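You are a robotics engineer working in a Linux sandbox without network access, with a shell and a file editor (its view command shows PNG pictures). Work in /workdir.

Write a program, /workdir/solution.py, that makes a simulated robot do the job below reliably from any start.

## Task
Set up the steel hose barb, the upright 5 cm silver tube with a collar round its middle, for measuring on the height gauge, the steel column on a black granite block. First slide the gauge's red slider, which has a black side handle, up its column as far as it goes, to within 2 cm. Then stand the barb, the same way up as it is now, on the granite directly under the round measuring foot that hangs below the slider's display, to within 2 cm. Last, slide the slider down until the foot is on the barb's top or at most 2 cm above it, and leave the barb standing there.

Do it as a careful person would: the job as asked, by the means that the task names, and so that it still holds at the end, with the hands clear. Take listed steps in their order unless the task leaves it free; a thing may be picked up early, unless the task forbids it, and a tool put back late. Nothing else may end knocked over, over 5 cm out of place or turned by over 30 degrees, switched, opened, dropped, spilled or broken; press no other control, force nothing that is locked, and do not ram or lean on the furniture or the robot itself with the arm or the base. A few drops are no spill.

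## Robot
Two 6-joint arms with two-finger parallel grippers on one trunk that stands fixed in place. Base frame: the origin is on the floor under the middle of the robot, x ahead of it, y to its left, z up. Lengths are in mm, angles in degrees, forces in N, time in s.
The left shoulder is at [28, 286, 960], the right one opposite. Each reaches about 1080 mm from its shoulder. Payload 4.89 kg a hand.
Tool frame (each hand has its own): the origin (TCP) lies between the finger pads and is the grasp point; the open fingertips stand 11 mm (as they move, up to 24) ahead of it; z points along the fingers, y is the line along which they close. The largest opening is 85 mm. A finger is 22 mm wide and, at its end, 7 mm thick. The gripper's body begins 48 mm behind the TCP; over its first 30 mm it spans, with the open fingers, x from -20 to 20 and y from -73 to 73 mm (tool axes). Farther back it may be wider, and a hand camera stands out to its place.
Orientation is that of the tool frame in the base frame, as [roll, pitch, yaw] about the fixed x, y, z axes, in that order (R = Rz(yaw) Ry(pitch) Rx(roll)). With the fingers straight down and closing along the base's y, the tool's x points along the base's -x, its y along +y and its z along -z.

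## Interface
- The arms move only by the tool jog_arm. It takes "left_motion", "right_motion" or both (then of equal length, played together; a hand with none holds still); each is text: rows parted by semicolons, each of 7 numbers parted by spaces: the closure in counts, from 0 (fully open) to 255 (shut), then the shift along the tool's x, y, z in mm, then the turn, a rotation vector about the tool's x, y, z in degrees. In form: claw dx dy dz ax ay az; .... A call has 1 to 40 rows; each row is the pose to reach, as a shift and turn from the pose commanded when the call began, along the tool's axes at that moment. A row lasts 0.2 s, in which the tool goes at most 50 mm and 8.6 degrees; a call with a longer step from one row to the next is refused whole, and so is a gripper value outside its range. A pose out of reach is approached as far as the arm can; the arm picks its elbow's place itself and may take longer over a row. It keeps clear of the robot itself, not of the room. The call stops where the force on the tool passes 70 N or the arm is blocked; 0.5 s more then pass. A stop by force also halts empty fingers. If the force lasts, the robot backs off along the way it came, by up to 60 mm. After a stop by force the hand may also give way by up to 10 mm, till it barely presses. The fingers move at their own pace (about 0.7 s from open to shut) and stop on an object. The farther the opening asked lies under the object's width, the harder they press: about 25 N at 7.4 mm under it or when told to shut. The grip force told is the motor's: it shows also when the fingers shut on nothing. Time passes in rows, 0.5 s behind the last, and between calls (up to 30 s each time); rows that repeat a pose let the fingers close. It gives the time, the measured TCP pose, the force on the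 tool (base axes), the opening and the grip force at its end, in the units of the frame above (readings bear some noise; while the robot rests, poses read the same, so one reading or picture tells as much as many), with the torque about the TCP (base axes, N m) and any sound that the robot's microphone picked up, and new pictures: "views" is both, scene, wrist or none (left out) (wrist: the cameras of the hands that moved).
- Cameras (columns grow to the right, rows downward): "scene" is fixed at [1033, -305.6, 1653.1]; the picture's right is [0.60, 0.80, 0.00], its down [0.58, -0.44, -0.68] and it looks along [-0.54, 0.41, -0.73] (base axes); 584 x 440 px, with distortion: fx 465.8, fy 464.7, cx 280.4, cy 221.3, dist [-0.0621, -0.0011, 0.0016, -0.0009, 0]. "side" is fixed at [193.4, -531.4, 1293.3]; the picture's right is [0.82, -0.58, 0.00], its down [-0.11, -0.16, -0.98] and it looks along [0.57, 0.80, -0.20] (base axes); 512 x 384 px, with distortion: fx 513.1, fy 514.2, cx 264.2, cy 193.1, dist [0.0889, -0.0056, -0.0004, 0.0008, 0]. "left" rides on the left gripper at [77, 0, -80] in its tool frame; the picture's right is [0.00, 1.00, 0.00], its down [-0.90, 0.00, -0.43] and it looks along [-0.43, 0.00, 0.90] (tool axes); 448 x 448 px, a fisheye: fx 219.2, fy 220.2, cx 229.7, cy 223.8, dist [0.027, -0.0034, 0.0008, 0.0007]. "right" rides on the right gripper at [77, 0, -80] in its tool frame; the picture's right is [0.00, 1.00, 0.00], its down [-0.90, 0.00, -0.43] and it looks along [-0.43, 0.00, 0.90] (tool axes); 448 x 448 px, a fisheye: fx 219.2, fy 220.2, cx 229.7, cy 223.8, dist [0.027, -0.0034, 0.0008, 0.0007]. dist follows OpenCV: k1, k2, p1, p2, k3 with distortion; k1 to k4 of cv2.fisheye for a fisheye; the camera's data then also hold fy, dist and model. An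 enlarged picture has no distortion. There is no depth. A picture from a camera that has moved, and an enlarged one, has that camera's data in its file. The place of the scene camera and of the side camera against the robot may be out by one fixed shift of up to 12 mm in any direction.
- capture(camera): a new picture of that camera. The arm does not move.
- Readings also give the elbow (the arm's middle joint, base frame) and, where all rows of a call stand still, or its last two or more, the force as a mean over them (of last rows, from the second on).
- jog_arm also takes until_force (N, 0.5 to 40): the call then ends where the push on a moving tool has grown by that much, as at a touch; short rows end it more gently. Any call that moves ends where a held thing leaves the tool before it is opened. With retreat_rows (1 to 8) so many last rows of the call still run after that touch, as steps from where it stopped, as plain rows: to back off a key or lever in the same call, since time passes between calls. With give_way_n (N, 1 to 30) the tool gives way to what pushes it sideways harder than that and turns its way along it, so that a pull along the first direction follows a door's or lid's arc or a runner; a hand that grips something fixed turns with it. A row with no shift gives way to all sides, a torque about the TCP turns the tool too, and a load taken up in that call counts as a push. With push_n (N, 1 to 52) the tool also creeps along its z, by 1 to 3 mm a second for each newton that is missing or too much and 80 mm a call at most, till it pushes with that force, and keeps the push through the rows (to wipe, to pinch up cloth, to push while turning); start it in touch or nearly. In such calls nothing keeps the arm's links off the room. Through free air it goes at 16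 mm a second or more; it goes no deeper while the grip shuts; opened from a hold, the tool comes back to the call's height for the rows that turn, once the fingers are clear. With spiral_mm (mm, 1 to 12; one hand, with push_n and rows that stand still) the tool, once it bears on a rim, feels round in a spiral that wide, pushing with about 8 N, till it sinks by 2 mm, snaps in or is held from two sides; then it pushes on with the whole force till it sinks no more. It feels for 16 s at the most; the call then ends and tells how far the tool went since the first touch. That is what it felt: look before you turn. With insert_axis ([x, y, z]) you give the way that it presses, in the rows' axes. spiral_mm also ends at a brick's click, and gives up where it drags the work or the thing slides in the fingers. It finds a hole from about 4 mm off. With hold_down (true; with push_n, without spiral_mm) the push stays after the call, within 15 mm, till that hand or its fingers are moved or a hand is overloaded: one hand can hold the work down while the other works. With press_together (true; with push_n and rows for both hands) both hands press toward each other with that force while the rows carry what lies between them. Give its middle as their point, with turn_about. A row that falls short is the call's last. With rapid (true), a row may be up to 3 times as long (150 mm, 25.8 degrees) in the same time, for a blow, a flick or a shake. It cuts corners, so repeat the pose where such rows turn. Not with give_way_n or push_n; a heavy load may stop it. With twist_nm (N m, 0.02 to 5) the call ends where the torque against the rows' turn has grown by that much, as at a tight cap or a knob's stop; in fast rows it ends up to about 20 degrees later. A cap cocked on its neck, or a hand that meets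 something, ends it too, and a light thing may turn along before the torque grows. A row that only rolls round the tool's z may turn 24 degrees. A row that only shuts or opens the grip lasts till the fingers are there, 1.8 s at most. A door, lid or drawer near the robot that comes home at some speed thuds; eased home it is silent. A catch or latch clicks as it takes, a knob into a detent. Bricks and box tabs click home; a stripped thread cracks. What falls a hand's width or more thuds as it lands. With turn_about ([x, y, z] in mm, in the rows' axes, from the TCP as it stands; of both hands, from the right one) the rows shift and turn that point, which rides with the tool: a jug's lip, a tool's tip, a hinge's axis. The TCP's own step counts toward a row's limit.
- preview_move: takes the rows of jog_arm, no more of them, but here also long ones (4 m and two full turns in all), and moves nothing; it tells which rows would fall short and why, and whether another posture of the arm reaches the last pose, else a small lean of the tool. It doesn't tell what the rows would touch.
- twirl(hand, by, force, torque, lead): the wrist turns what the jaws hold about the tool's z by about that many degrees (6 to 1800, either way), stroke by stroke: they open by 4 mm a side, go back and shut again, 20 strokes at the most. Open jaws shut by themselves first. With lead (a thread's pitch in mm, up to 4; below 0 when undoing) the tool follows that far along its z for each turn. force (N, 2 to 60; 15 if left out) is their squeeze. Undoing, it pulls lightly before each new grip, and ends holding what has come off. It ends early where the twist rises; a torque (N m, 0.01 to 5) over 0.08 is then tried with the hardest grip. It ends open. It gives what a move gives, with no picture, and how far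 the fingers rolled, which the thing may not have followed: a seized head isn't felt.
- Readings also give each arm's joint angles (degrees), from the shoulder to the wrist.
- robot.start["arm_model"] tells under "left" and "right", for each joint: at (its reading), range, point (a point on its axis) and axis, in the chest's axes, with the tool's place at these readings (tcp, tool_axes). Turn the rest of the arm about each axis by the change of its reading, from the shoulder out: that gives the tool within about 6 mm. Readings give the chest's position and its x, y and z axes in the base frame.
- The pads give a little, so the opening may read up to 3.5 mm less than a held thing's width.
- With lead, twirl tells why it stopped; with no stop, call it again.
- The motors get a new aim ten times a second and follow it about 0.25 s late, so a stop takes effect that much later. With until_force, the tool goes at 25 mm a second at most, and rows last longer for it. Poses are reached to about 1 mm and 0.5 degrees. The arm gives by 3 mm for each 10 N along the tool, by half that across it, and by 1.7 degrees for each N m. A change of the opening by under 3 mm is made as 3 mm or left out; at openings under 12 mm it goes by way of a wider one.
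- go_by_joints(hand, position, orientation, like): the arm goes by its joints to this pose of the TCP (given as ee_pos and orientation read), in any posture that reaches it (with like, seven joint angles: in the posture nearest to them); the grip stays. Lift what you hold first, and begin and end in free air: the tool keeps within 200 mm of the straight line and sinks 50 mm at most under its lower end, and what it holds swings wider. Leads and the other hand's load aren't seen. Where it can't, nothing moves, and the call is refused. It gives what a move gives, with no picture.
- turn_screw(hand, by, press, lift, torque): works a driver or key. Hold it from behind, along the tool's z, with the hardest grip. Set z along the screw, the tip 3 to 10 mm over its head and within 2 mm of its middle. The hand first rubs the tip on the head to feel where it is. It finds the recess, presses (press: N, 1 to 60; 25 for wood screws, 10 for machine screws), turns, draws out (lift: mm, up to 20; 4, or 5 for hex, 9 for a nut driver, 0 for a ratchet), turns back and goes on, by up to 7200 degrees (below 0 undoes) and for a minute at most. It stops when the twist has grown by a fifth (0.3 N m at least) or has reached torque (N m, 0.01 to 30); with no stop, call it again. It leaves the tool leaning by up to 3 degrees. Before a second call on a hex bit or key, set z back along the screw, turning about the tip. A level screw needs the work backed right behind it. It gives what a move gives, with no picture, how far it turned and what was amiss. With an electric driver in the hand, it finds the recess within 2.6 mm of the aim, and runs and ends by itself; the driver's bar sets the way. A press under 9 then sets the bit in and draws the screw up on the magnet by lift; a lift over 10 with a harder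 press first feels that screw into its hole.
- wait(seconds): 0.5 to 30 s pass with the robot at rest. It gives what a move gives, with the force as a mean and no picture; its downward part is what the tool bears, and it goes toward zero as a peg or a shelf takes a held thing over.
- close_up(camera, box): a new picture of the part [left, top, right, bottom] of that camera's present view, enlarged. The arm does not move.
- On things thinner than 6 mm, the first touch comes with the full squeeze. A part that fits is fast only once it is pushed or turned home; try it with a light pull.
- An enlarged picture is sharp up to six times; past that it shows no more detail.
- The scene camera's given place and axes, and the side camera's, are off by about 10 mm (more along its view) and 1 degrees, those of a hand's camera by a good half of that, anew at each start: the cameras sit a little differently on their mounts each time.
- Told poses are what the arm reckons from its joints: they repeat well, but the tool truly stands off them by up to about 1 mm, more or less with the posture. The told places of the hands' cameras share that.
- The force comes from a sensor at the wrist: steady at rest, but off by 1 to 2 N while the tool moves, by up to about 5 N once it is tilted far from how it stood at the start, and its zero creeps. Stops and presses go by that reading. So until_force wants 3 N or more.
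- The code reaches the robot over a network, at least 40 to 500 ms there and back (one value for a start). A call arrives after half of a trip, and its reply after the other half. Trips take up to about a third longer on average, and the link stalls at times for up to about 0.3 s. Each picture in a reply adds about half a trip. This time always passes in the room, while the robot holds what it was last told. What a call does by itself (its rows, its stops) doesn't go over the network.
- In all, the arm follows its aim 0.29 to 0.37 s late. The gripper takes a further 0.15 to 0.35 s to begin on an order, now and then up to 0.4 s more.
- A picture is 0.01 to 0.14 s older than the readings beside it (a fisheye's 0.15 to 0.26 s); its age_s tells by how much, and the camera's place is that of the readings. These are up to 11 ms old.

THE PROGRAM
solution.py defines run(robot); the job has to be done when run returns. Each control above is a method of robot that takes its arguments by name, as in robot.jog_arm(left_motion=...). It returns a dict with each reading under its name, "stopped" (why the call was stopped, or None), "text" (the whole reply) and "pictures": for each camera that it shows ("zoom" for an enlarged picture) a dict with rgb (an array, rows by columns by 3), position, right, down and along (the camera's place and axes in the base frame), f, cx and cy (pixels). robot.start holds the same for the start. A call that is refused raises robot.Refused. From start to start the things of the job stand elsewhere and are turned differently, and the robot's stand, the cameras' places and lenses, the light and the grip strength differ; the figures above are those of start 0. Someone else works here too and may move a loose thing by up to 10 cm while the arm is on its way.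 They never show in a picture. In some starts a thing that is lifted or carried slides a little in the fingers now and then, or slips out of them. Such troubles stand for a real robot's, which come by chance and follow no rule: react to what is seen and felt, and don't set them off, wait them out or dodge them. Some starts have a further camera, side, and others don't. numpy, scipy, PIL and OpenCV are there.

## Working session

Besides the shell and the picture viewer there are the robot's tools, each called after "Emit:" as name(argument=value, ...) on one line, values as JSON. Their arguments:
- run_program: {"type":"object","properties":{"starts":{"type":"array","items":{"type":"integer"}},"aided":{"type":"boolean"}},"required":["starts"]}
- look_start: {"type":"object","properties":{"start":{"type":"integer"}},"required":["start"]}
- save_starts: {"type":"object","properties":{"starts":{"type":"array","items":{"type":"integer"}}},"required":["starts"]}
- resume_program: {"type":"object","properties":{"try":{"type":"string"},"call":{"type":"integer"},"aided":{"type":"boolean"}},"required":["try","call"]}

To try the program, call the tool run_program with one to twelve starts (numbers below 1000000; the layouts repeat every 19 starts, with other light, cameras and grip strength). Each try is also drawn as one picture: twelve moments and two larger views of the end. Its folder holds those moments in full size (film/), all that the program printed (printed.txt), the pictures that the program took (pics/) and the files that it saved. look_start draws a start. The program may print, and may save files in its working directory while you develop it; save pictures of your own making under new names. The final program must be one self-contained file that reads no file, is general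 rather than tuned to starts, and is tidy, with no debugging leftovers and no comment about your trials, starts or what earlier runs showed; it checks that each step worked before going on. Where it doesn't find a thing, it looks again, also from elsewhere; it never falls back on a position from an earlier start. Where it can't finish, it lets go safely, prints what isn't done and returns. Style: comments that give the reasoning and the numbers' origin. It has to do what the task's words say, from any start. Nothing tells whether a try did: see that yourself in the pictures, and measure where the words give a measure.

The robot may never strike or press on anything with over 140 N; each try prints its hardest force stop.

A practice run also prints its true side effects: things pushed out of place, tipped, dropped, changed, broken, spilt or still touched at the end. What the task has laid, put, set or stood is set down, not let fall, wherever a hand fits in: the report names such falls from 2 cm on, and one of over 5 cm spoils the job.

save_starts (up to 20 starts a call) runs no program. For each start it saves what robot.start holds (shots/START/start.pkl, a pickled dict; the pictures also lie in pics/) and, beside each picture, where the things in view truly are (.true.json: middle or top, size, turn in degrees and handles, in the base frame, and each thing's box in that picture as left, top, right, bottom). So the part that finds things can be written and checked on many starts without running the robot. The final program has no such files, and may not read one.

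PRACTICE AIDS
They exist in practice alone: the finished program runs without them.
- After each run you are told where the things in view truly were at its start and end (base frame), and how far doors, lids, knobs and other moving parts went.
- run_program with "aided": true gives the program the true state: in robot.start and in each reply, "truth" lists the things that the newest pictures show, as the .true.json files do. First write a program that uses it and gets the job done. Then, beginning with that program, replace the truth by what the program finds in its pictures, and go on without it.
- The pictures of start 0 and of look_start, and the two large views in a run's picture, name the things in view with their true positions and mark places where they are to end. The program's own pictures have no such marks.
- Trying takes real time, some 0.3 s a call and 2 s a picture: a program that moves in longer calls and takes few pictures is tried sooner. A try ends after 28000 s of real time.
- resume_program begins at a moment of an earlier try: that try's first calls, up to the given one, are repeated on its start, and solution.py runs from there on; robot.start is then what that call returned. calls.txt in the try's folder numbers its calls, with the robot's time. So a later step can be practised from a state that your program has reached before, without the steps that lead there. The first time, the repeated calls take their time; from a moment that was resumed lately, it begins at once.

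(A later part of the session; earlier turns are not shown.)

```bash
cd /workdir; ls . src dev runs; cat src/00_head.py src/10_view.py
```

```text
.:
dev
pics
runs
shots
solution.py
src
start0
tab.py

dev:
barbprof.py
base.py
build.sh
fitdims.py
gather1.py
gather_lying.py
geo.py
head.py
mont.py
mounts.pkl
off.py
sabotage.py
samples.py
sh.sh
t_barb.py
t_close.py
t_gauge.py
t_hand.py
t_lying.py
trace.py
util.py

runs:
002_start0
003_start0
004_start0
005_start1
005_start10
005_start2
005_start3
005_start4
005_start5
005_start6
005_start7
005_start8
005_start9
006_start1
006_start2
006_start5
006_start8
007_start0
008_start0
009_start1
009_start2
009_start21
009_start22
009_start23
009_start24
009_start25
009_start26
009_start27
009_start28
009_start29
009_start8
010_start2
010_start3
010_start9
011_start2
011_start30
011_start5
011_start8

src:
00_head.py
10_view.py
20_things.py
30_arm.py
40_job.py
"""Set up the hose barb for measuring on the height gauge.

The right hand does all the work and its camera all the measuring: outlines of the gauge and
of the barb are fitted to the edges in its pictures. The fit of the gauge from several sides
also calibrates that camera. Lengths are in mm, angles in degrees, forces in N.

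A pose of the hand is (x, y, z, heading, tilt) throughout; see aim().
"""

import functools
import itertools

import cv2
import numpy as np
from scipy.spatial import ConvexHull
from scipy.spatial.transform import Rotation

# The gauge and the barb, measured from close-ups.
GRANITE_HEIGHT = 45.
TRAVEL = 140.  # the foot's height over the granite with the slider at its upper stop
HANDLE = np.array([100., -57., 73.])  # where to hold the handle: gauge frame, slider right down
HANDLE_WIDTH = 16.
BARB_HEIGHT = 51.
COLLAR_HEIGHT = 24.25
COLLAR_WIDTH = 18.
LYING_LEAN = 97.  # lying, it rests on its collar and its top

FOOT_GAP = 8.  # the task allows 0 to 20 mm between foot and barb
PLACE_TOLERANCE = 6.  # the task allows 20 mm, but the foot's radius is only 11

# Where to begin looking: a bench of usual height, as far as the right arm reaches over it.
BENCH_GUESS = 860.
SEARCH_X, SEARCH_Y = (400, 1000), (-650, 650)

LOOKOUTS = np.array([(500, -120, 1220, 10, 30), (500, -380, 1220, 0, 30),
                     (480, 120, 1270, 0, 30), (620, -260, 1220, 45, 30)], float)

ATTEMPTS = 12
SHUT = 255  # the closure in counts
PLAY = 26.  # the hand comes in with 13 mm to spare on each side, little enough to miss neighbours
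STANDOFF = 75.  # the hand waits so far back for a last look, its fingertips over the barb's top
CARRY_GAP = 15.  # the barb is carried this far over the granite
LANE = 50.  # and this far inland of the foot

MOUNT_SLACK = np.array([6, 6, 6, .5, .5, .5])  # the hand camera's stated error, mm and degrees
CAMERA = np.array([77., 0., -80.])  # its stated place in tool axes
FISHEYE_RIM = 235  # pixels from the middle to where its round picture ends
FAINT_EDGE = .04  # relative change of brightness per pixel: about that of the wood's grain
DARK = 20  # added to brightness before dividing by it, so that noise in the dark stays small
BARB_MATCH = .48  # an outline fits its thing with 0.6 to 0.9, and other things with up to 0.4


class Trouble(Exception):
    """A step went wrong; the message says how."""


# ---------------------------------------------------------------- geometry

UP = np.array([0., 0., 1.])


def unit(v):
    return v / (np.linalg.norm(v, axis=-1, keepdims=True) + 1e-12)


def turn(axis, degrees):
    return Rotation.from_euler(axis, degrees, degrees=True).as_matrix()


def heading_of(v):
    return np.degrees(np.arctan2(v[1], v[0]))


def level(heading):
    """The level unit vector(s) with this heading."""
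    a = np.radians(heading)
    return np.stack([np.cos(a), np.sin(a), np.zeros_like(a)], -1)


def aim(heading, tilt):
    """Tool axes with the fingers `tilt` degrees from straight down towards `heading`.

    The jaws close level. The camera rides under the hand for a tilt above 0, else over it.
    """
    return turn('z', heading) @ turn('y', -tilt) @ np.diag([-1., 1., -1.])


class Solid:
    """A convex body: the hull of `corners`, grown all round by `rounding`."""

    def __init__(self, corners, rounding=0.):
        self.corners, self.rounding = np.asarray(corners, float), rounding
        self.planes = np.unique(ConvexHull(self.corners).equations.round(6), axis=0)
        self.planes[:, 3] -= rounding

    def distance(self, points):
        """A lower bound of the points' distance from the body, below 0 inside it."""
        return (points @ self.planes[:, :3].T + self.planes[:, 3]).max(-1)

    def hides(self, eye, points):
        """Whether the sight lines from `eye` to the points pass through the body."""
        at_eye = self.planes[:, :3] @ eye + self.planes[:, 3]
        slope = (points - eye) @ self.planes[:, :3].T
        slope[np.abs(slope) < 1e-9] = 1e-9
        crossing = -at_eye / slope
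        enter = np.where(slope < 0, crossing, 0).max(-1)
        leave = np.where(slope > 0, crossing, 1).min(-1)
        return np.maximum(enter, 0) < np.minimum(leave, 1)

    def outline(self, eye, spacing):
        """Points on the silhouette as seen from `eye`, and its direction at each."""
        rays = self.corners - eye
        ahead = unit(rays.mean(0))
        depth = rays @ ahead
        if depth.min() < 5:
            return np.zeros((0, 3)), np.zeros((0, 3))
        flat = rays @ np.linalg.svd(ahead[None])[2][1:].T / depth[:, None]
        loop = self.corners[ConvexHull(flat).vertices]
        sides = np.roll(loop, -1, 0) - loop
        ends = np.r_[0, np.cumsum(np.linalg.norm(sides, axis=1))]
        run = np.arange(spacing / 2, ends[-1], spacing)
        side = np.searchsorted(ends, run) - 1
        along = unit(sides[side])
        points = loop[side] + along * (run - ends[side])[:, None]
        out = unit(np.cross(points - eye, along))
        out *= np.sign(((points - self.corners.mean(0)) * out).sum(1))[:, None]
        return points + self.rounding * out, along


def box(x, y, z, rounding=0.):
    spans = [(low + rounding, high - rounding) for low, high in (x, y, z)]
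    return Solid(list(itertools.product(*spans)), rounding)


def rod(a, b, radius):
    across = np.linalg.svd(np.subtract(b, a)[None].astype(float))[2][1:]
    ring = radius * level(np.arange(0, 360, 15.))[:, :2] @ across
    return Solid(np.vstack([a + ring, b + ring]))


# ---------------------------------------------------------------- pictures

class View:
    """A hand camera's picture, with the hand's pose and opening at that moment.

    `mount` is the camera's error on its bracket (shift in mm and turn in degrees, in its
    own axes). All views of a camera share that array, so they all gain when it is refined.
    """

    def __init__(self, picture, mount, tcp, tool_axes, opening):
        self.rgb = np.asarray(picture['rgb'])
        self.told_eye = np.asarray(picture['position'], float)
        self.told_axes = np.stack([picture[k] for k in ('right', 'down', 'along')], 1)
        self.focal = np.array([picture['f'], picture.get('fy', picture['f'])])
        self.centre = np.array([picture['cx'], picture['cy']])
        self.fisheye = picture['dist'] if picture.get('model') == 'fisheye' else None
        self.mount, self.tcp, self.tool_axes = mount, tcp, tool_axes
        self.hand = hand_solids(opening)
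        self._grain = {}

    @property
    def eye(self):
        return self.told_eye + self.told_axes @ self.mount[:3]

    def scale(self, point):
        """Pixels to the millimetre at that point."""
        return self.focal[0] / np.linalg.norm(point - self.eye, axis=-1)

    def project(self, points, mount=None):
        mount = self.mount if mount is None else mount
        axes = self.told_axes @ Rotation.from_rotvec(mount[3:], degrees=True).as_matrix()
        local = (points - self.told_eye - self.told_axes @ mount[:3]) @ axes
        across, depth = local[..., :2], local[..., 2:]
        if self.fisheye is None:
            return across / np.maximum(depth, 1e-3) * self.focal + self.centre
        off_axis = np.arctan2(np.linalg.norm(across, axis=-1, keepdims=True), depth)
        bent = off_axis * np.polyval([*self.fisheye[::-1], 1], off_axis ** 2)
        return unit(across) * bent * self.focal + self.centre

    def shows(self, points, margin=3):
        """Whether the points lie inside the picture and not behind the camera's own hand."""
        pixels = self.project(points)
        size = np.array(self.rgb.shape[1::-1])
        inside = ((pixels >= margin) & (pixels <= size - 1 - margin)).all(-1)
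        if self.fisheye is not None:
            inside &= np.linalg.norm(pixels - self.centre, axis=-1) < FISHEYE_RIM
        eye = (self.eye - self.tcp) @ self.tool_axes
        for solid in self.hand:
            inside[inside] = ~solid.hides(eye, (points[inside] - self.tcp) @ self.tool_axes)
        return inside

    def grain(self, blur):
        """Per pixel the direction across the local edge, as (cos, sin) of twice its angle.

        The length is near 1 on any clear edge and near 0 on plain or tangled ground, so
        matching an outline against it hardly depends on light, colour or contrast.
        """
        blur = max(round(2 * blur) / 2, .5)
        if blur not in self._grain:
            image = cv2.GaussianBlur(self.rgb.astype(np.float32), (0, 0), .7 * blur + .2)
            dy, dx = np.gradient(np.log(image + DARK), axis=(0, 1))
            xx, yy, xy = (cv2.GaussianBlur(p.sum(2), (0, 0), .7 * blur)
                          for p in (dx * dx, dy * dy, dx * dy))
            floor = (FAINT_EDGE / (blur + .3)) ** 2
            self._grain[blur] = np.dstack([xx - yy, 2 * xy]) / (xx + yy + floor)[..., None]
        return self._grain[blur]

    def match(self, points, along, blur):
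        """Per point, up to 1, how well the picture has an edge there running that way."""
        pixels = self.project(points)
        x, y = np.moveaxis(unit(self.project(points + along) - pixels), -1, 0)
        grain = sample(self.grain(blur), pixels)
        return grain[..., 0] * (y * y - x * x) - grain[..., 1] * 2 * x * y

    def edges(self, points, along, reach):
        """Look `reach` mm to both sides of each outline point for the picture's edge.

        Gives the pixels found, the normals searched along, and weights from 0 to 1.
        """
        pixels = self.project(points)
        tangent = unit(self.project(points + along) - pixels)
        normal = tangent[:, ::-1] * [1, -1]
        span = np.maximum(reach * self.scale(points), 2.)[:, None]
        steps = np.linspace(-1, 1, 41) * span
        line = pixels[:, None] + steps[..., None] * normal[:, None]
        image = cv2.GaussianBlur(self.rgb.astype(np.float32), (0, 0),
                                 max(.7, np.median(span) / 12))
        dy, dx = (sample(d, line) for d in np.gradient(image, axis=(0, 1)))
        across, lengthwise = (np.linalg.norm(dx * d[:, :1, None] + dy * d[:, 1:, None], axis=2)
                              for d in (normal, tangent))
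        strength = np.maximum(across - 1.5 * lengthwise, 0) / (sample(image, line).mean(2) + DARK)
        peak = (across[:, 1:-1] > across[:, :-2]) & (across[:, 1:-1] >= across[:, 2:])
        nearness = np.exp(-2 * np.linspace(-1, 1, 41)[1:-1] ** 2)
        merit = peak * np.sqrt(strength[:, 1:-1]) * nearness
        rows, best = np.arange(len(points)), merit.argmax(1) + 1
        before, at, after = (across[rows, best + k] for k in (-1, 0, 1))
        between = np.clip(.5 * (after - before) / (2 * at - before - after + 1e-9), -.5, .5)
        offset = steps[rows, best] + between * span[:, 0] / 20
        found = strength[rows, best] * (merit.max(1) > 0)
        return pixels + offset[:, None] * normal, normal, found / (found + FAINT_EDGE / 2)


def sample(image, pixels):
    """The image's values at fractional pixels of any shape; 0 outside of it."""
    flat = pixels.reshape(-1, 2).astype(np.float32)
    # cv2.remap takes no more than 32767 rows or columns.
    grid = np.resize(flat, (len(flat) // 1024 + 1, 1024, 2)).clip(-9, 9999)
    values = cv2.remap(image.astype(np.float32, copy=False), grid, None, cv2.INTER_LINEAR)
    values = values.reshape(-1, *image.shape[2:])[:len(flat)]
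    return values.reshape(pixels.shape[:-1] + image.shape[2:])


def hand_solids(opening):
    """Palm, fingers and links in tool axes, 1 to 3 mm larger than pictures of the hand show."""
    tip, pad = fingertip(opening) + 2, opening / 2 - 1
    solids = [box((-53, 40), (-42, 42), (-150, -72), 12), box((-22, 22), (-45, 45), (-80, -45))]
    for side in (1, -1):
        finger = [(x, y, z) for x in (-12, 12) for y, z in
                  ((pad, tip), (pad + 10, tip), (pad + 16, tip - 14), (pad + 16, tip - 42),
                   (pad, tip - 42))]
        links = [(x, y, z) for x in (-21, 21) for y, z in
                 ((pad, tip - 42), (pad + 28, tip - 38), (62 + opening / 7, -85), (8, -85), (8, -60))]
        solids += [Solid(np.array(part) * [1, side, 1]) for part in (finger, links)]
    return solids


def fingertip(opening):
    """How far the tips stand ahead of the TCP: 11 mm wide open, 24 shut, along an arc."""
    return 24 - 13 * (opening / 85) ** 2.5
```

```bash
cd /workdir; cat src/20_things.py src/30_arm.py
```

```text
# ---------------------------------------------------------------- the gauge and the barb

class Gauge:
    """The height gauge. State: origin (3), heading, lift.

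    Its own frame has the origin on the granite under the foot, x towards the column and
    z up. The lift is the foot's height over the granite. Sizes are measured from close-ups.
    """

    STAND = [box((-70, 130), (-75, 75), (-GRANITE_HEIGHT, 0), 2),  # granite
             rod((100, 0, 0), (100, 0, 12), 20),  # column's flange
             rod((100, 0, 0), (100, 0, 250), 12)]  # column
    SLIDER = [box((78, 122), (-22, 22), (45, 100), 5),  # red carriage
              box((5, 85), (-10, 10), (60.5, 85), 1),  # red beam
              box((-14, 12), (-35.5, 35.5), (40, 98), 6),  # display
              rod((100, -15, 73), (100, -74, 73), 8),  # handle
              rod((0, 0, 2), (0, 0, 45), 4),  # stem
              rod((0, 0, 0), (0, 0, 3.3), 11)]  # foot

    def __init__(self, state):
        self.state = np.array(state, float)

    origin = property(lambda self: self.state[:3])
    heading = property(lambda self: self.state[3])
    lift = property(lambda self: self.state[4])
    bench = property(lambda self: self.state[2] - GRANITE_HEIGHT)

    def to_base(self, own):
        return np.asarray(own, float) @ turn('z', self.heading).T + self.origin

    def to_own(self, points):
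        return (points - self.origin) @ turn('z', self.heading)

    def ground(self, points):
        """The places on the granite or, beside it, on the bench that lie under the points."""
        own = self.to_own(points) * [1, 1, 0]
        beside = self.STAND[0].distance(own - GRANITE_HEIGHT / 2 * UP) > 0
        return self.to_base(own - GRANITE_HEIGHT * beside[..., None] * UP)

    def parts(self):
        """Each solid, with 1 if it rides on the slider and 0 if not."""
        return [(s, 0) for s in self.STAND] + [(s, 1) for s in self.SLIDER]

    def distance(self, points):
        own = self.to_own(points)
        return np.min([s.distance(own - rides * self.lift * UP) for s, rides in self.parts()], 0)

    def hides(self, eye, points, but=None):
        eye, own = self.to_own(eye), self.to_own(points + unit(eye - points))
        return np.any([s.hides(eye - rides * self.lift * UP, own - rides * self.lift * UP)
                       for s, rides in self.parts() if s is not but], 0)

    def outline(self, view):
        """The visible outline as marks (own x, y, z, rides) and its directions (base frame)."""
        marks, along = [], []
        for solid, rides in self.parts():
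            own, way = solid.outline(self.to_own(view.eye) - rides * self.lift * UP, 5.)
            own = np.c_[own, np.full(len(own), rides)]
            points = self.place(own)
            seen = view.shows(points, 6) & ~self.hides(view.eye, points, but=solid)
            marks.append(own[seen])
            along.append(way[seen] @ turn('z', self.heading).T)
        return np.vstack(marks), np.vstack(along)

    def place(self, marks):
        return self.to_base(marks[:, :3] + marks[:, 3:] * self.lift * UP)


class Barb:
    """The hose barb. State: the middle of its collar (3) and its axis (3).

    The axis runs from the wide lower tube to the ridged top.
    """

    # Height over the lower end and radius, measured from close-ups.
    PROFILE = np.array([(0, 7.2), (23.5, 7.2), (23.5, 9), (25, 9), (25, 5.5), (39, 5.5),
                        (39, 6.4), (45, 5.5), (45, 6.4), (BARB_HEIGHT, 5.3)])
    RIMS = [(0, 7.2), (23.5, 9), (25, 9), (BARB_HEIGHT, 5.3), (BARB_HEIGHT, 3.5)]
    BEYOND = np.array([(side * r, 0, way * h) for side in (1, -1) for h in (30, 34, 38, 42)
                       for way, r in ((-1, 7.2), (1, 6.))])  # where its sides would run on

    def __init__(self, state):
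        self.state = np.array(state, float)

    collar = property(lambda self: self.state[:3])
    axis = property(lambda self: unit(self.state[3:]))
    foot = property(lambda self: self.collar - COLLAR_HEIGHT * self.axis)
    lean = property(lambda self: np.degrees(np.arccos(np.clip(self.axis[2], -1, 1))))

    @staticmethod
    @functools.cache
    def template(angle):
        """The edges seen from `angle` degrees off the axis: points and directions.

        Coordinates: across the view, towards the camera, along the axis from the collar.
        """
        points, along = [], []
        for (h0, r0), (h1, r1) in zip(Barb.PROFILE, Barb.PROFILE[1:]):
            for h, side in itertools.product(np.arange(h0 + 1.7, h1 - 1, 2.6), (1, -1)):
                points.append((side * np.interp(h, (h0, h1), (r0, r1)), 0, h))
                along.append((side * (r1 - r0), 0, h1 - h0))
        for (h, r), a in itertools.product(Barb.RIMS, np.arange(15, 360, 30.)):
            points.append(r * level(a) + h * UP)
            along.append(level(a + 90))
        points, along = np.array(points), unit(np.array(along))
        sight = np.array([0, np.sin(np.radians(angle)), np.cos(np.radians(angle))])
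        ray = points[:, None] + np.arange(.5, 60, .25)[:, None] * sight
        radius = np.interp(ray[..., 2], *Barb.PROFILE.T, left=0, right=0)
        hidden = (np.hypot(ray[..., 0], ray[..., 1]) < radius - .4).any(1)
        # An edge that runs along the sight line has no direction in the picture.
        seen = ~hidden & (np.abs(along @ sight) < .9)
        return points[seen] - COLLAR_HEIGHT * UP, along[seen]

    @staticmethod
    def frames(collars, axes, eye):
        """For many barbs, the template's axes (as rows) and its angle in steps of 6 degrees."""
        sight = unit(eye - collars)
        across = unit(np.cross(sight, axes))
        angle = np.degrees(np.arccos(np.clip((sight * axes).sum(-1), -1, 1)))
        return np.stack([across, np.cross(axes, across), axes], -2), 6 * np.round(angle / 6)

    def outline(self, view):
        """The visible outline as marks (template point, eye) and its directions (base frame)."""
        frame, angle = self.frames(self.collar, self.axis, view.eye)
        own, along = self.template(angle)
        seen = view.shows(self.collar + own @ frame)
        return np.c_[own, np.tile(view.eye, (len(own), 1))][seen], along[seen] @ frame

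    def place(self, marks):
        return self.collar + marks[:, :3] @ self.frames(self.collar, self.axis, marks[0, 3:])[0]


def refine(thing, views, reaches, slack, calibrate=False):
    """Fit a Gauge or Barb to the edges in the views, in rounds that look ever less far.

    `slack` is how far each number of its state may be off beforehand. With `calibrate`,
    the camera's mount is fitted along, which takes views with the hand turned differently.
    """
    mount = views[0].mount
    prior = np.r_[thing.state, np.zeros(6) if calibrate else mount]
    firmness = 1 / np.r_[slack, MOUNT_SLACK if calibrate else np.zeros(6)].clip(1e-5) ** 2
    x, kind = np.r_[thing.state, mount], type(thing)
    for reach in reaches:
        found, trust = [], []
        for view in views:
            marks, along = thing.outline(view)
            if len(marks) >= 8:
                points = thing.place(marks)
                pixels, normals, weights = view.edges(points, along, reach)
                found.append((view, marks, pixels, normals / view.scale(points)[:, None]))
                # The points of one view share its errors: all of them together count like
                # 30 readings, each good to 0.2 mm and half a pixel.
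                trust.append(weights * 30 / len(marks) / (.2 + .5 / view.scale(points)) ** 2)
        if not found:
            break

        def misfit(x):
            return np.concatenate([((v.project(kind(x[:-6]).place(m), x[-6:]) - p) * n).sum(1)
                                   for v, m, p, n in found])

        slopes = np.stack([misfit(x + d) - misfit(x - d) for d in np.eye(len(x)) * .01], 1) / .02
        for _ in range(4):
            off = misfit(x)
            weighted = slopes.T * np.concatenate(trust) / (1 + (2.5 * off / reach) ** 2) ** 2
            x = x - np.linalg.solve(weighted @ slopes + np.diag(firmness),
                                    weighted @ off + firmness * (x - prior))
        thing = kind(x[:-6])
        if calibrate:
            mount[:] = x[-6:]
    return thing


def agreement(thing, view, blur):
    """How well the thing's outline lies on the picture's edges, give or take `blur` mm."""
    marks, along = thing.outline(view)
    if len(marks) < 20:
        return 0.
    points = thing.place(marks)
    return view.match(points, along, blur * np.median(view.scale(points))).mean()


def spot_gauge(views):
    """The gauge's likeliest rough poses: a red carriage and beam over a dark block."""
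    def reading(maps, points):
        """The mean over the views that show each point, and whether any does."""
        shown = [v.shows(points) for v in views]
        total = sum(sample(m, v.project(points)) * s for v, m, s in zip(views, maps, shown))
        return total / np.maximum(sum(shown), 1), np.any(shown, 0)

    reds, darks = [], []
    for view in views:
        r, g, b = np.moveaxis(cv2.GaussianBlur(view.rgb, (0, 0), 1).astype(np.float32) + 5, 2, 0)
        # Wood has a red 1.4 times its green, the slider's paint over 2 times.
        reds.append(np.clip((r / np.maximum(g, b) - 1.65) / .3, 0, 1))
        # The bench fills the brightest part of these views; granite is under half as bright.
        darks.append(np.clip((.6 - r / np.percentile(r, 90)) / .2, 0, 1))

    carriages = grid(SEARCH_X, SEARCH_Y, 12, BENCH_GUESS + np.arange(100, 290, 15))
    redness = np.mean([reading(reds, carriages + dz * UP)[0] for dz in (-15, 0, 15)], 0)
    carriages = carriages[np.argsort(-redness)[:300]]

    beam = np.array([(x, 0, 0) for x in (0, -30, -45, -60)], float)
    top = grid((-160, 21), (-64, 65), 32, [0])
    rim = np.array([(x, y, 0) for x in (-185, -120, -70, -20, 45) for y in (-90, -35, 35, 90)
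                    if abs(y) > 75 or not -170 < x < 30], float)
    poses = []
    for heading in range(-180, 180, 6):
        axes = turn('z', heading).T
        floor = carriages * [1, 1, 0] + (BENCH_GUESS + GRANITE_HEIGHT) * UP
        red, _ = reading(reds, carriages[:, None] + beam @ axes)
        dark, _ = reading(darks, floor[:, None] + top @ axes)
        # On the camera's side the block's flank covers the rim at the height of its top.
        around = np.minimum(*(np.where(*reading(darks, floor[:, None] + rim @ axes - dz * UP)[::-1], 1)
                              for dz in (0, GRANITE_HEIGHT)))
        score = red.mean(1) + dark.mean(1) - around.mean(1)
        lift = np.clip(carriages[:, 2] - floor[:, 2] - HANDLE[2], 0, TRAVEL)
        poses.append(np.c_[floor - 100 * level(heading), np.full(len(lift), heading), lift, score])
    poses = np.vstack(poses)
    return [Gauge(p[:5]) for p in best_apart(poses[:, :5] * [1, 1, 1, 1, .5], poses[:, 5], 30, 4, poses)]


def grid(xs, ys, step, heights):
    return np.stack(np.meshgrid(np.arange(*xs, step), np.arange(*ys, step), heights),
                    -1).reshape(-1, 3).astype(float)


def best_apart(keys, scores, gap, count, items):
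    """Up to `count` of the items, best first, whose keys lie at least `gap` apart."""
    chosen, scores = [], scores.copy()
    while len(chosen) < count and np.isfinite(scores).any():
        best = scores.argmax()
        chosen.append(items[best])
        scores[np.linalg.norm(keys - keys[best], axis=1) < gap] = -np.inf
    return chosen


def scan_barb(view, collars, axes, blur):
    """The outline match of a barb at each of many poses, give or take `blur` mm."""
    frames, angles = Barb.frames(collars, axes, view.eye)
    blur = blur * np.median(view.scale(collars))

    def match(rows, own, along):
        return np.vstack([view.match(collars[part, None] + own @ frames[part],
                                     along @ frames[part], blur)
                          for part in np.array_split(rows, len(rows) // 5000 + 1)])

    scores = np.zeros(len(collars))
    for angle in np.unique(angles):
        own, along = Barb.template(angle)
        rows = np.flatnonzero(angles == angle)
        # Every seventh point is enough to rule out most places.
        rows = rows[match(rows, own[::7], along[::7]).mean(1) > .2]
        if len(rows):
            # Edges that run on past the barb's ends belong to something longer, like a tray.
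            running_on = match(rows, Barb.BEYOND, UP[None]).clip(0).mean(1)
            scores[rows] = match(rows, own, along).mean(1) - .4 * running_on
    return scores


def likely_barbs(views, gauge, centre, radius, step, lying):
    """The likeliest standing or lying barbs within `radius` of the centre, after their scores."""
    places = gauge.ground(grid(*(centre[:2, None] + [-radius, radius]), step, [0]))
    collars = places + (COLLAR_WIDTH / 2 if lying else COLLAR_HEIGHT) * UP
    shown = [view.shows(collars, 10) & ~gauge.hides(view.eye, collars) for view in views]
    # A turn of 6 degrees moves the barb's ends by 2.7 mm, so they are off by 1.3 at the most.
    headings = np.arange(0, 360, 6 * step)
    axes = np.array([turn('yz', (LYING_LEAN, h)) @ UP for h in headings] if lying else [UP])
    scores = np.zeros((len(collars), len(axes)))
    for (view, rows), k in itertools.product(zip(views, shown), range(len(axes))):
        if rows.any():
            scores[rows, k] += scan_barb(view, collars[rows], np.tile(axes[k], (rows.sum(), 1)),
                                         step / 2)
    scores /= np.maximum(np.sum(shown, 0), 1)[:, None]
    places, turns = np.nonzero(scores > .25)
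    states = np.c_[collars[places], axes[turns]]
    # Close up, other fits of the same thing are worth trying; from afar, other things are.
    keys = states * [1, 1, 1, 15, 15, 15]
    return [(scores[places[k], turns[k]], Barb(states[k]))
            for k in best_apart(keys, scores[places, turns], radius / 6, 4, range(len(keys)))]


def best_barb(views, gauge, place):
    """The barb that close-ups show within 3 cm of the place, or None."""
    fits = [refine(rough, views, (1.5, 1, .7), (3, 3, .7, .1 * lying, .1 * lying, 0))
            for lying in (False, True)
            for _, rough in likely_barbs(views, gauge, place, 30, 1., lying)]
    scores = [np.mean([agreement(fit, view, .25) for view in views]) for fit in fits]
    return fits[np.argmax(scores)] if max(scores, default=0) > BARB_MATCH else None
# ---------------------------------------------------------------- the arm

def steps_between(waypoints, shift, rotation):
    """The poses along straight legs, at most `shift` mm and `rotation` degrees apart."""
    poses = []
    for a, b in zip(waypoints, waypoints[1:]):
        count = int(max(np.linalg.norm(b[:3] - a[:3]) / shift,
                        np.linalg.norm(b[3:] - a[3:]) / rotation)) + 1
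        poses += list(np.linspace(a, b, count + 1)[1:])
    return poses


def pose_with(own, point, heading, tilt):
    """The pose that brings the point `own` (tool axes) to `point`."""
    return np.r_[point - aim(heading, tilt) @ own, heading, tilt]


def backed_off(pose, distance):
    return pose_with(distance * UP, pose[:3], *pose[3:])


def raised(pose, height):
    return pose + np.r_[height * UP, 0, 0]


@functools.cache
def hand_points(opening):
    """Points that fill the hand and its camera (tool axes), closer than any part is thin."""
    solids = hand_solids(opening) + [box((35, 100), (-16, 16), (-112, -73))]
    points = grid((-55, 101), (-77, 78), 7, np.arange(-150, 27, 7))
    inside = np.min([s.distance(points) for s in solids], 0) <= 0
    return np.vstack([points[inside]] + [s.corners for s in solids])


class Arm:
    """One arm: its moves, its camera, and a model of it to try moves on beforehand."""

    def __init__(self, robot, side):
        self.robot, self.side, self.reading = robot, side, robot.start
        self.claw = 0
        self.mount = np.zeros(6)
        self.first_picture = robot.start['pictures'][side]
        self.first_tcp, self.first_axes = self.tcp, self.axes
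        model = robot.start['arm_model'][side]
        chest, chest_axes = (np.array(robot.start['chest ' + k]) for k in ('position', 'axes'))
        self.driven = [i for i, axis in enumerate(model['axis']) if any(axis)]
        self.rest = np.array(model['at'])[self.driven]
        self.limits = np.array(model['range'])[self.driven]
        self.joint_points = np.array(model['point'])[self.driven] @ chest_axes + chest
        self.joint_axes = np.array(model['axis'])[self.driven] @ chest_axes
        self.rest_tcp = np.array(model['tcp']) @ chest_axes + chest
        self.rest_axes = (np.array(model['tool_axes']) @ chest_axes).T

    tcp = property(lambda self: np.array(self.reading[self.side + '_ee_pos'], float))
    axes = property(lambda self: turn('xyz', self.reading[self.side + '_orientation']))
    opening = property(lambda self: self.reading[self.side + '_gripper_width'])
    joints = property(lambda self: np.array(self.reading[self.side + '_joint angles'])[self.driven])

    @property
    def pose(self):
        heading = heading_of(self.axes[:, 1]) - 90
        # The last joint turns against the heading, so it tells which full turn this is.
        heading += 360 * round((self.joints[0] - self.joints[5] - heading) / 360)
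        fingers = self.axes[:, 2]
        return np.r_[self.tcp, heading, np.degrees(np.arctan2(fingers @ level(heading), -fingers[2]))]

    def jog(self, rows, **options):
        motion = ';'.join('%d %.2f %.2f %.2f %.3f %.3f %.3f' % (self.claw, *row) for row in rows)
        self.reading = self.robot.jog_arm(**{self.side + '_motion': motion}, **options)
        return self.reading['stopped']

    def follow(self, waypoints, speed=200., until_force=None):
        """Go through the waypoints at `speed` mm/s. Gives the reason if the move was stopped."""
        # A row lasts 0.2 s and may turn 8.6 degrees; 24 such rows stay under half a turn.
        poses = steps_between([self.pose, *waypoints], speed / 5, min(speed / 20, 7.))
        options = {'until_force': until_force} if until_force else {}
        for first in range(0, len(poses), 24):
            rows = [np.r_[(p[:3] - self.tcp) @ self.axes,
                          Rotation.from_matrix(self.axes.T @ aim(*p[3:])).as_rotvec(degrees=True)]
                    for p in poses[first:first + 24]]
            # Two still rows at the end let the arm come to rest before a picture is taken.
            stopped = self.jog(rows + rows[-1:] * 2 * (first + 24 >= len(poses)), **options)
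            if stopped:
                return stopped
        return None

    def move(self, waypoints, speed=200., until_force=None):
        """As follow(), for a move that has to arrive."""
        stopped = self.follow(waypoints, speed, until_force)
        if stopped or np.linalg.norm(self.tcp - waypoints[-1][:3]) > 6:
            raise Trouble('a move fell short (%s)' % (stopped or 'out of reach'))

    def grip(self, opening):
        """Drive the fingers to this opening; 0 squeezes whatever is between them."""
        self.claw = round(SHUT * max(1 - opening / 85, 0))
        self.jog(np.zeros((3, 6)))

    def view(self, picture):
        return View(picture, self.mount, self.tcp, self.axes, self.opening)

    def look(self):
        return self.view(self.robot.capture(camera=self.side)['pictures'][self.side])

    def zoom(self, point, radius):
        """A close-up of what lies within `radius` of the point."""
        # The camera rides on the hand, so the first picture's data tell where to cut.
        first = View(self.first_picture, self.mount, self.first_tcp, self.first_axes, 85)
        point = self.first_axes @ self.axes.T @ (point - self.tcp) + self.first_tcp
        size = np.array(first.rgb.shape[1::-1])
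        half = np.clip(radius * first.scale(point), size[0] / 12, size[0] / 3)  # sharp up to 6 times
        middle = np.clip(first.project(point), half, size - half)
        cut = np.r_[middle - half, middle + half].astype(int).tolist()
        return self.view(self.robot.close_up(camera=self.side, box=cut)['pictures']['zoom'])

    def chain(self, joints):
        """The joints' points and axes, and the tool's place and axes, at these joint angles."""
        rotation, shift, points, axes = np.eye(3), np.zeros(3), [], []
        for point, axis, angle in zip(self.joint_points, self.joint_axes, joints - self.rest):
            points.append(rotation @ point + shift)
            axes.append(rotation @ axis)
            step = cv2.Rodrigues(axes[-1] * np.radians(angle))[0]
            rotation, shift = step @ rotation, step @ (shift - points[-1]) + points[-1]
        return np.array(points), np.array(axes), rotation @ self.rest_tcp + shift, rotation @ self.rest_axes

    def solve(self, pose, joints):
        """The joint angles near the given ones that reach the pose, or None."""
        for _ in range(8):
            points, axes, tcp, tool = self.chain(joints)
            error = np.r_[pose[:3] - tcp, Rotation.from_matrix(aim(*pose[3:]) @ tool.T).as_rotvec()]
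            if np.abs(error * [1, 1, 1, 200, 200, 200]).max() < .5:
                # Keep 6 degrees off the limits; the elbow's limit is the stretched arm.
                within = (joints > self.limits[:, 0] + 6) & (joints < self.limits[:, 1] - 6)
                return joints if within.all() else None
            change = np.linalg.lstsq(np.c_[np.cross(axes, tcp - points), axes].T, error, rcond=None)[0]
            joints = joints + np.degrees(change).clip(-15, 15)
        return None

    def clears(self, waypoints, gauge, opening, margin=0.):
        """Whether the arm can follow the waypoints, `margin` clear of the gauge and the bench."""
        hand, joints = hand_points(5 * round(opening / 5)), self.joints
        for pose in steps_between([self.pose, *waypoints], 15, 6):
            joints = self.solve(pose, joints)
            if joints is None:
                return False
            points, _, tcp, tool = self.chain(joints)
            # From the elbow to the flange the links are 45 mm in radius, and the joints'
            # caps stand 60 mm off this line. The last bend lies 100 mm behind the flange.
            bends = [*points[2:5], points[5] - 100 * tool[:, 2], points[5]]
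            links = np.vstack([np.linspace(a, b, 8) for a, b in zip(bends, bends[1:])])
            body = hand @ aim(*pose[3:]).T + pose[:3]
            # The hand's model is oversize, so at the fingertips it may dip into the bench.
            room = np.r_[gauge.distance(links) - 65, links[:, 2] - gauge.bench - 90,
                         gauge.distance(body), body[:, 2] - gauge.bench + 3]
            if room.min() < margin:
                return False
        return True
```

```bash
cd /workdir; cat src/40_job.py
```

```text
# ---------------------------------------------------------------- the job

def low_on_pad(tilt, width):
    """Where between the pads (tool axes) a lying barb's middle goes: 7 mm over their lowest
    corner, which then stays 2 mm off the ground, and 5 mm in from their side."""
    x, slope = 6 * np.sign(tilt), np.radians(abs(tilt))
    return x, 0, fingertip(width) - (7 - (11 - abs(x)) * np.sin(slope)) / np.cos(slope)


class Job:
    """The steps of the job, and what is known of the gauge and the barb."""

    def __init__(self, robot):
        self.arm, self.other_arm = Arm(robot, 'right'), Arm(robot, 'left')
        self.gauge = None
        self.last_place = None  # where the barb was last seen or let go
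        self.undone = None

    # Moving about

    def at_gauge(self, x, y, z, heading, tilt):
        return np.r_[self.gauge.to_base((x, y, z)), self.gauge.heading + heading, tilt]

    def route(self, pose):
        """Clear waypoints to the pose: straight, in an arch, or round the gauge's front."""
        here, corner = self.arm.pose, self.at_gauge(-110, -220, 200, 20, 35)
        ways = ([pose], [corner, pose], [raised(here, 80), raised(pose, 80), pose],
                [raised(here, 80), corner, raised(pose, 80), pose])
        for margin, way in itertools.product((15, 3), ways):
            if self.arm.clears(way, self.gauge, self.arm.opening, margin):
                return way
        return None

    def travel(self, *poses):
        """Go to the first of the poses that has a clear route; tells whether there was one."""
        way = next(filter(None, map(self.route, poses)), None)
        if way:
            self.arm.move(way)
        return bool(way)

    def let_go(self, play=PLAY, distance=STANDOFF):
        """Open the hand and draw it back the way it came."""
        if self.arm.claw == SHUT:
            self.arm.grip(max(self.arm.opening, COLLAR_WIDTH) + play)
        self.arm.follow([backed_off(self.arm.pose, distance)], 80)

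    # The gauge

    def find_gauge(self):
        """Find the gauge, and calibrate the camera on it."""
        slack = (30, 30, 30, 10, 30)
        for lookout in LOOKOUTS:
            self.arm.move([np.r_[self.arm.pose[:2], lookout[2], self.arm.pose[3:]], lookout])
            self.arm.mount[:] = 0
            views = [self.arm.look()]
            fits = [refine(rough, views, (30, 20, 12, 6, 4), slack) for rough in spot_gauge(views)]
            self.gauge = max(fits, key=lambda fit: agreement(fit, views[0], 1.5))
            if agreement(self.gauge, views[0], 1.5) < .6:
                continue
            # The camera's error turns with the hand and the gauge's does not: views with the
            # hand level, upright and sideways tell the two apart.
            for pose in ((-150, -40, 150, 10, 55), (-30, -210, 210, 0, -5),
                         (100, -150, 180, 90, 45)):
                if self.travel(self.at_gauge(*pose), raised(self.at_gauge(*pose), 100)):
                    views.append(self.arm.zoom(self.gauge.to_base((30, 0, 40)), 140))
            self.gauge = refine(self.gauge, views, (25, 18, 12, 8, 5, 3, 2), slack, calibrate=True)
            if len(views) > 2 and min(agreement(self.gauge, view, .7) for view in views) > .5:
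                return
        self.gauge = None
        raise Trouble('the height gauge was not found')

    def check_gauge(self):
        """Measure the gauge and its slider anew, from where the hand is."""
        view = self.arm.zoom(self.gauge.to_base((45, 0, self.gauge.lift / 2 + 45)), 140)
        self.gauge = refine(self.gauge, [view], (10, 6, 4, 2), (2, 2, .5, 1, 10))
        if agreement(self.gauge, view, .7) < .5:
            self.gauge = None
            raise Trouble('the gauge or its slider is not where it should be')

    def handle_pose(self):
        return self.at_gauge(*(HANDLE + self.gauge.lift * UP), 90, 45)

    def slide(self, lift):
        """Move the slider by its handle to this lift, and measure where it stays."""
        if not self.travel(backed_off(self.handle_pose(), 110)):
            raise Trouble("there is no way to the slider's handle")
        self.arm.grip(HANDLE_WIDTH + PLAY)
        self.check_gauge()
        hold = self.handle_pose()
        self.arm.move([backed_off(hold, 50)])
        self.arm.move([hold], until_force=8)
        self.arm.grip(0)
        if abs(self.arm.opening - HANDLE_WIDTH) > 3:
            raise Trouble('the fingers missed the handle')
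        # The slider's friction is under 10 N, so 15 N mean that something is in its way.
        self.arm.follow([raised(hold, min(lift, TRAVEL - 4) - self.gauge.lift)], until_force=15)
        if lift >= TRAVEL:
            self.arm.follow([raised(self.arm.pose, 15)], 6, until_force=6)
        self.gauge.state[4] += self.arm.tcp[2] - hold[2]
        self.let_go(distance=110)
        self.check_gauge()

    def slide_until(self, low, lift, high):
        for _ in range(3):
            if low <= self.gauge.lift <= high:
                return
            self.slide(lift)
        if not low <= self.gauge.lift <= high:
            raise Trouble('the slider stays at %.0f mm instead of %.0f' % (self.gauge.lift, lift))

    # Finding the barb

    def views_of(self, place, radius):
        """Close-ups of the place from two sides: from one alone, a barb that lies pointing
        away looks much like a standing one."""
        views = []
        for heading in (0, 45, -45, 90):
            poses = [np.r_[place - back * level(heading) + up * UP, heading, tilt]
                     for back, up, tilt in ((40, 150, 30), (110, 110, 40))]
            poses = [pose for pose in poses if not self.gauge.hides(
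                pose[:3] + aim(*pose[3:]) @ CAMERA, place[None])[0]]
            if len(views) < 2 and self.travel(*poses):
                views.append(self.arm.zoom(place, radius))
        return views

    def inspect(self, place):
        views = self.views_of(place, 55)
        return best_barb(views, self.gauge, place) if views else None

    def sightings(self, areas, radius):
        """Places where something looks like the barb from here, also when enlarged.

        Each area is a centre and the views of what lies within `radius` of it.
        """
        lookout = self.arm.pose
        for lying in (False, True):
            # Seen aslant, a close-up reaches farther than its radius.
            found = [(score, barb.collar) for centre, views in areas for score, barb in
                     likely_barbs(views, self.gauge, centre, 1.4 * radius, radius / 100, lying)
                     if score > .35]
            if not found:
                continue
            scores, places = map(np.array, zip(*found))
            for place in best_apart(places, scores, 25, 6 if lying else 2, places):
                if np.linalg.norm(self.arm.tcp - lookout[:3]) > 10:
                    self.travel(lookout)
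                barb = best_barb([self.arm.zoom(place, 55)], self.gauge, place)
                if barb:
                    yield barb.collar

    def places_to_try(self):
        """Where the barb may be: where it was, near there, or anywhere the lookouts show."""
        if self.last_place is not None:
            yield self.last_place
            views = self.views_of(self.last_place, 140)
            yield from self.sightings([(self.last_place, views)] if views else [], 140)
        for lookout in LOOKOUTS:
            if self.travel(lookout):
                centres = [self.gauge.ground(lookout[:3] + turn('z', lookout[3]) @ (ahead, left, 0))
                           for ahead in (110, 320) for left in (-260, -30, 200)]
                yield from self.sightings([(c, [self.arm.zoom(c, 165)]) for c in centres], 165)

    def find_barb(self):
        barb = next(filter(None, map(self.inspect, self.places_to_try())), None)
        if barb is None:
            raise Trouble('the barb was not found')
        self.last_place = barb.collar
        return barb

    def is_still_there(self, barb):
        """A quick look from where the hand is and, if that leaves a doubt, a thorough one."""
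        if agreement(barb, self.arm.zoom(barb.collar, 45), .4) > .35:
            return True
        again = self.inspect(barb.collar)
        return bool(again) and np.linalg.norm(again.foot - barb.foot) < 3

    def is_under_foot(self, barb):
        return barb.lean < 10 and np.linalg.norm(barb.foot - self.gauge.origin) < PLACE_TOLERANCE

    # Moving the barb

    def bare_spot(self):
        """The plainest of some places on the bench beside the gauge, to turn the barb on."""
        spots = self.gauge.ground(self.gauge.to_base(grid((LANE, 101), (-360, -199), 40, [0])))
        self.travel(self.at_gauge(20, -280, 200, 0, 20))
        view = self.arm.zoom(spots.mean(0), 165)
        around = spots[:, None] + grid((-70, 71), (-70, 71), 2, [0])
        edges = np.linalg.norm(sample(view.grain(1), view.project(around)), axis=2)
        return spots[np.where(edges > 0, edges, 1).mean(1).argmin()]

    def transfers(self, barb):
        """Ways to move the barb, best first: poses to take it and to put it down, and its width."""
        goal, facing = self.gauge.origin + COLLAR_HEIGHT * UP, self.gauge.heading
        if barb.lean < 45:
            # Held by the collar, the barb hangs near its middle and has the whole pad to
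            # slide on. At a tilt of 40 the palm clears the foot and the camera the bench.
            for in_hand, heading in itertools.product(
                    ((-1, 0, 9), (-6, 0, 18)), (0, 20, -20, 45, -45, 70, 90, -90)):
                yield (pose_with(in_hand, barb.collar, heading, 40),
                       pose_with(in_hand, goal, facing, 40), COLLAR_WIDTH)
            return
        # Taken from the side of its top, it stands once the hand has tilted by its lean.
        towards_top = heading_of(barb.axis)
        for tilt, swing in itertools.product((-50, -42, -35), (0, 360)):
            in_hand = low_on_pad(tilt, COLLAR_WIDTH)
            yield (pose_with(in_hand, barb.collar, towards_top + swing, tilt),
                   pose_with(in_hand, goal, facing, tilt + LYING_LEAN), COLLAR_WIDTH)
        # Without room for that, lay it out in the open first, its top away from the gauge.
        # Where it lies against the granite, the fingers only get at its two ends.
        spot = self.bare_spot() + COLLAR_WIDTH / 2 * UP
        for width, swings in ((COLLAR_WIDTH, ((0, -90), (180, 90), (-180, 90))),
                              (BARB_HEIGHT, ((90, 0), (-90, -135)))):
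            for tilt, (swing, heading) in itertools.product((0, 20, -20, 40, -40), swings):
                in_hand = low_on_pad(tilt, width)
                yield (pose_with(in_hand, barb.collar, towards_top + swing, tilt),
                       pose_with(in_hand, spot, facing + heading, tilt), width)

    def carries(self, take, put):
        """Ways from one pose to just over the other, high enough to pass over the granite.

        Each is in two legs, so that the hold can be checked before the barb comes in.
        """
        def spot(x, y, like):
            return np.r_[self.gauge.to_base((x, y, 0))[:2], height, like[3:]]

        below = self.gauge.origin[2] - self.gauge.ground(put[:3])[2]
        height = put[2] + below + CARRY_GAP
        arrival = [raised(put, below + CARRY_GAP), raised(put, CARRY_GAP)]
        x, y, _ = self.gauge.to_own(take[:3])
        # The bench may end just in front of the gauge. So climb inland, where the barb stays
        # on the bench if it falls, and come in from the granite's side.
        inland = max(x, LANE) if abs(y) > 120 else x
        climb = [raised(take, 6), spot(inland, y, take)]
        if abs(y) > 120 and below < 1:
            entry = [spot(0, -80, put), *arrival]
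            yield [*climb, spot(inland, y, put), spot(LANE, -170, put)], entry
            yield [*climb, spot(LANE, -170, put)], entry
        yield climb, arrival
        for aside in (LANE, -40):
            yield [*climb, spot(aside, -200, take), spot(aside, -200, put)], arrival

    def plan(self, barb):
        """The first transfer that is clear, with its carry and the opening to come in with."""
        for take, put, width in self.transfers(barb):
            way = self.route(backed_off(take, STANDOFF))
            for opening in (width + PLAY, width + PLAY / 2):
                if way and self.arm.clears([*way, take], self.gauge, opening):
                    for legs in self.carries(take, put):
                        if self.arm.clears([*way, take, *legs[0], *legs[1], put], self.gauge, width):
                            return take, put, width, legs, opening
        raise Trouble('there is no way to take the barb where it is')

    def move_barb(self, barb):
        take, put, width, legs, opening = self.plan(barb)
        standoff = backed_off(take, STANDOFF)
        if not self.travel(standoff) or not self.is_still_there(barb):
            raise Trouble('the barb is no longer where it was')
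        if np.linalg.norm(self.arm.tcp - standoff[:3]) > 10 and not self.travel(standoff):
            raise Trouble('there is no way back to the barb')
        self.arm.grip(opening)
        self.arm.move([take], until_force=5)
        self.arm.grip(0)
        try:
            for leg in legs:
                if abs(self.arm.opening - width) > 3:
                    raise Trouble('the barb is not in the hand as it should be')
                self.arm.move(leg, 150)
        finally:
            self.set_down(put[2] - self.gauge.ground(put[:3])[2])
        self.let_go(opening - width)

    def set_down(self, height):
        """Lower what the hand holds till it touches, which is due with the TCP at this height."""
        ground = self.gauge.ground(self.arm.tcp)
        self.last_place = ground + COLLAR_HEIGHT * UP
        # An early stop may be the sensor's noise: then go on once more.
        for _ in range(2):
            if self.arm.opening > 4 and self.arm.tcp[2] > ground[2] + height + 4:
                self.arm.follow([np.r_[ground + (height - 8) * UP, self.arm.pose[3:]]],
                                10, until_force=3.5)

    # The whole

    def work(self):
        """Do the job, or what is left of it."""
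        self.undone = 'raising the slider, standing the barb and lowering the slider'
        if self.gauge is None:
            self.find_gauge()
        self.slide_until(TRAVEL - 6, TRAVEL, np.inf)

        self.undone = 'standing the barb and lowering the slider'
        barb = self.find_barb()
        # A fallen barb may take two moves; two more are allowed for putting it right.
        for _ in range(4):
            if not self.is_under_foot(barb):
                self.move_barb(barb)
                barb = self.find_barb()
        if not self.is_under_foot(barb):
            raise Trouble('the barb does not stay standing under the foot')

        self.undone = 'lowering the slider onto the standing barb'
        self.slide_until(BARB_HEIGHT + 3, BARB_HEIGHT + FOOT_GAP, BARB_HEIGHT + 14)
        if not self.is_still_there(barb):
            raise Trouble('the barb is no longer under the foot')


def run(robot):
    job = Job(robot)
    job.other_arm.follow([np.r_[400, 460, 1280, job.other_arm.pose[3:]]])
    for _ in range(ATTEMPTS):
        try:
            job.work()
            print('Done: the barb stands under the foot, %.0f mm below it.'
                  % (job.gauge.lift - BARB_HEIGHT))
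            return
        except Trouble as trouble:
            print('Trouble: %s.' % trouble)
            job.let_go()
    print('Not done: %s.' % job.undone)
```

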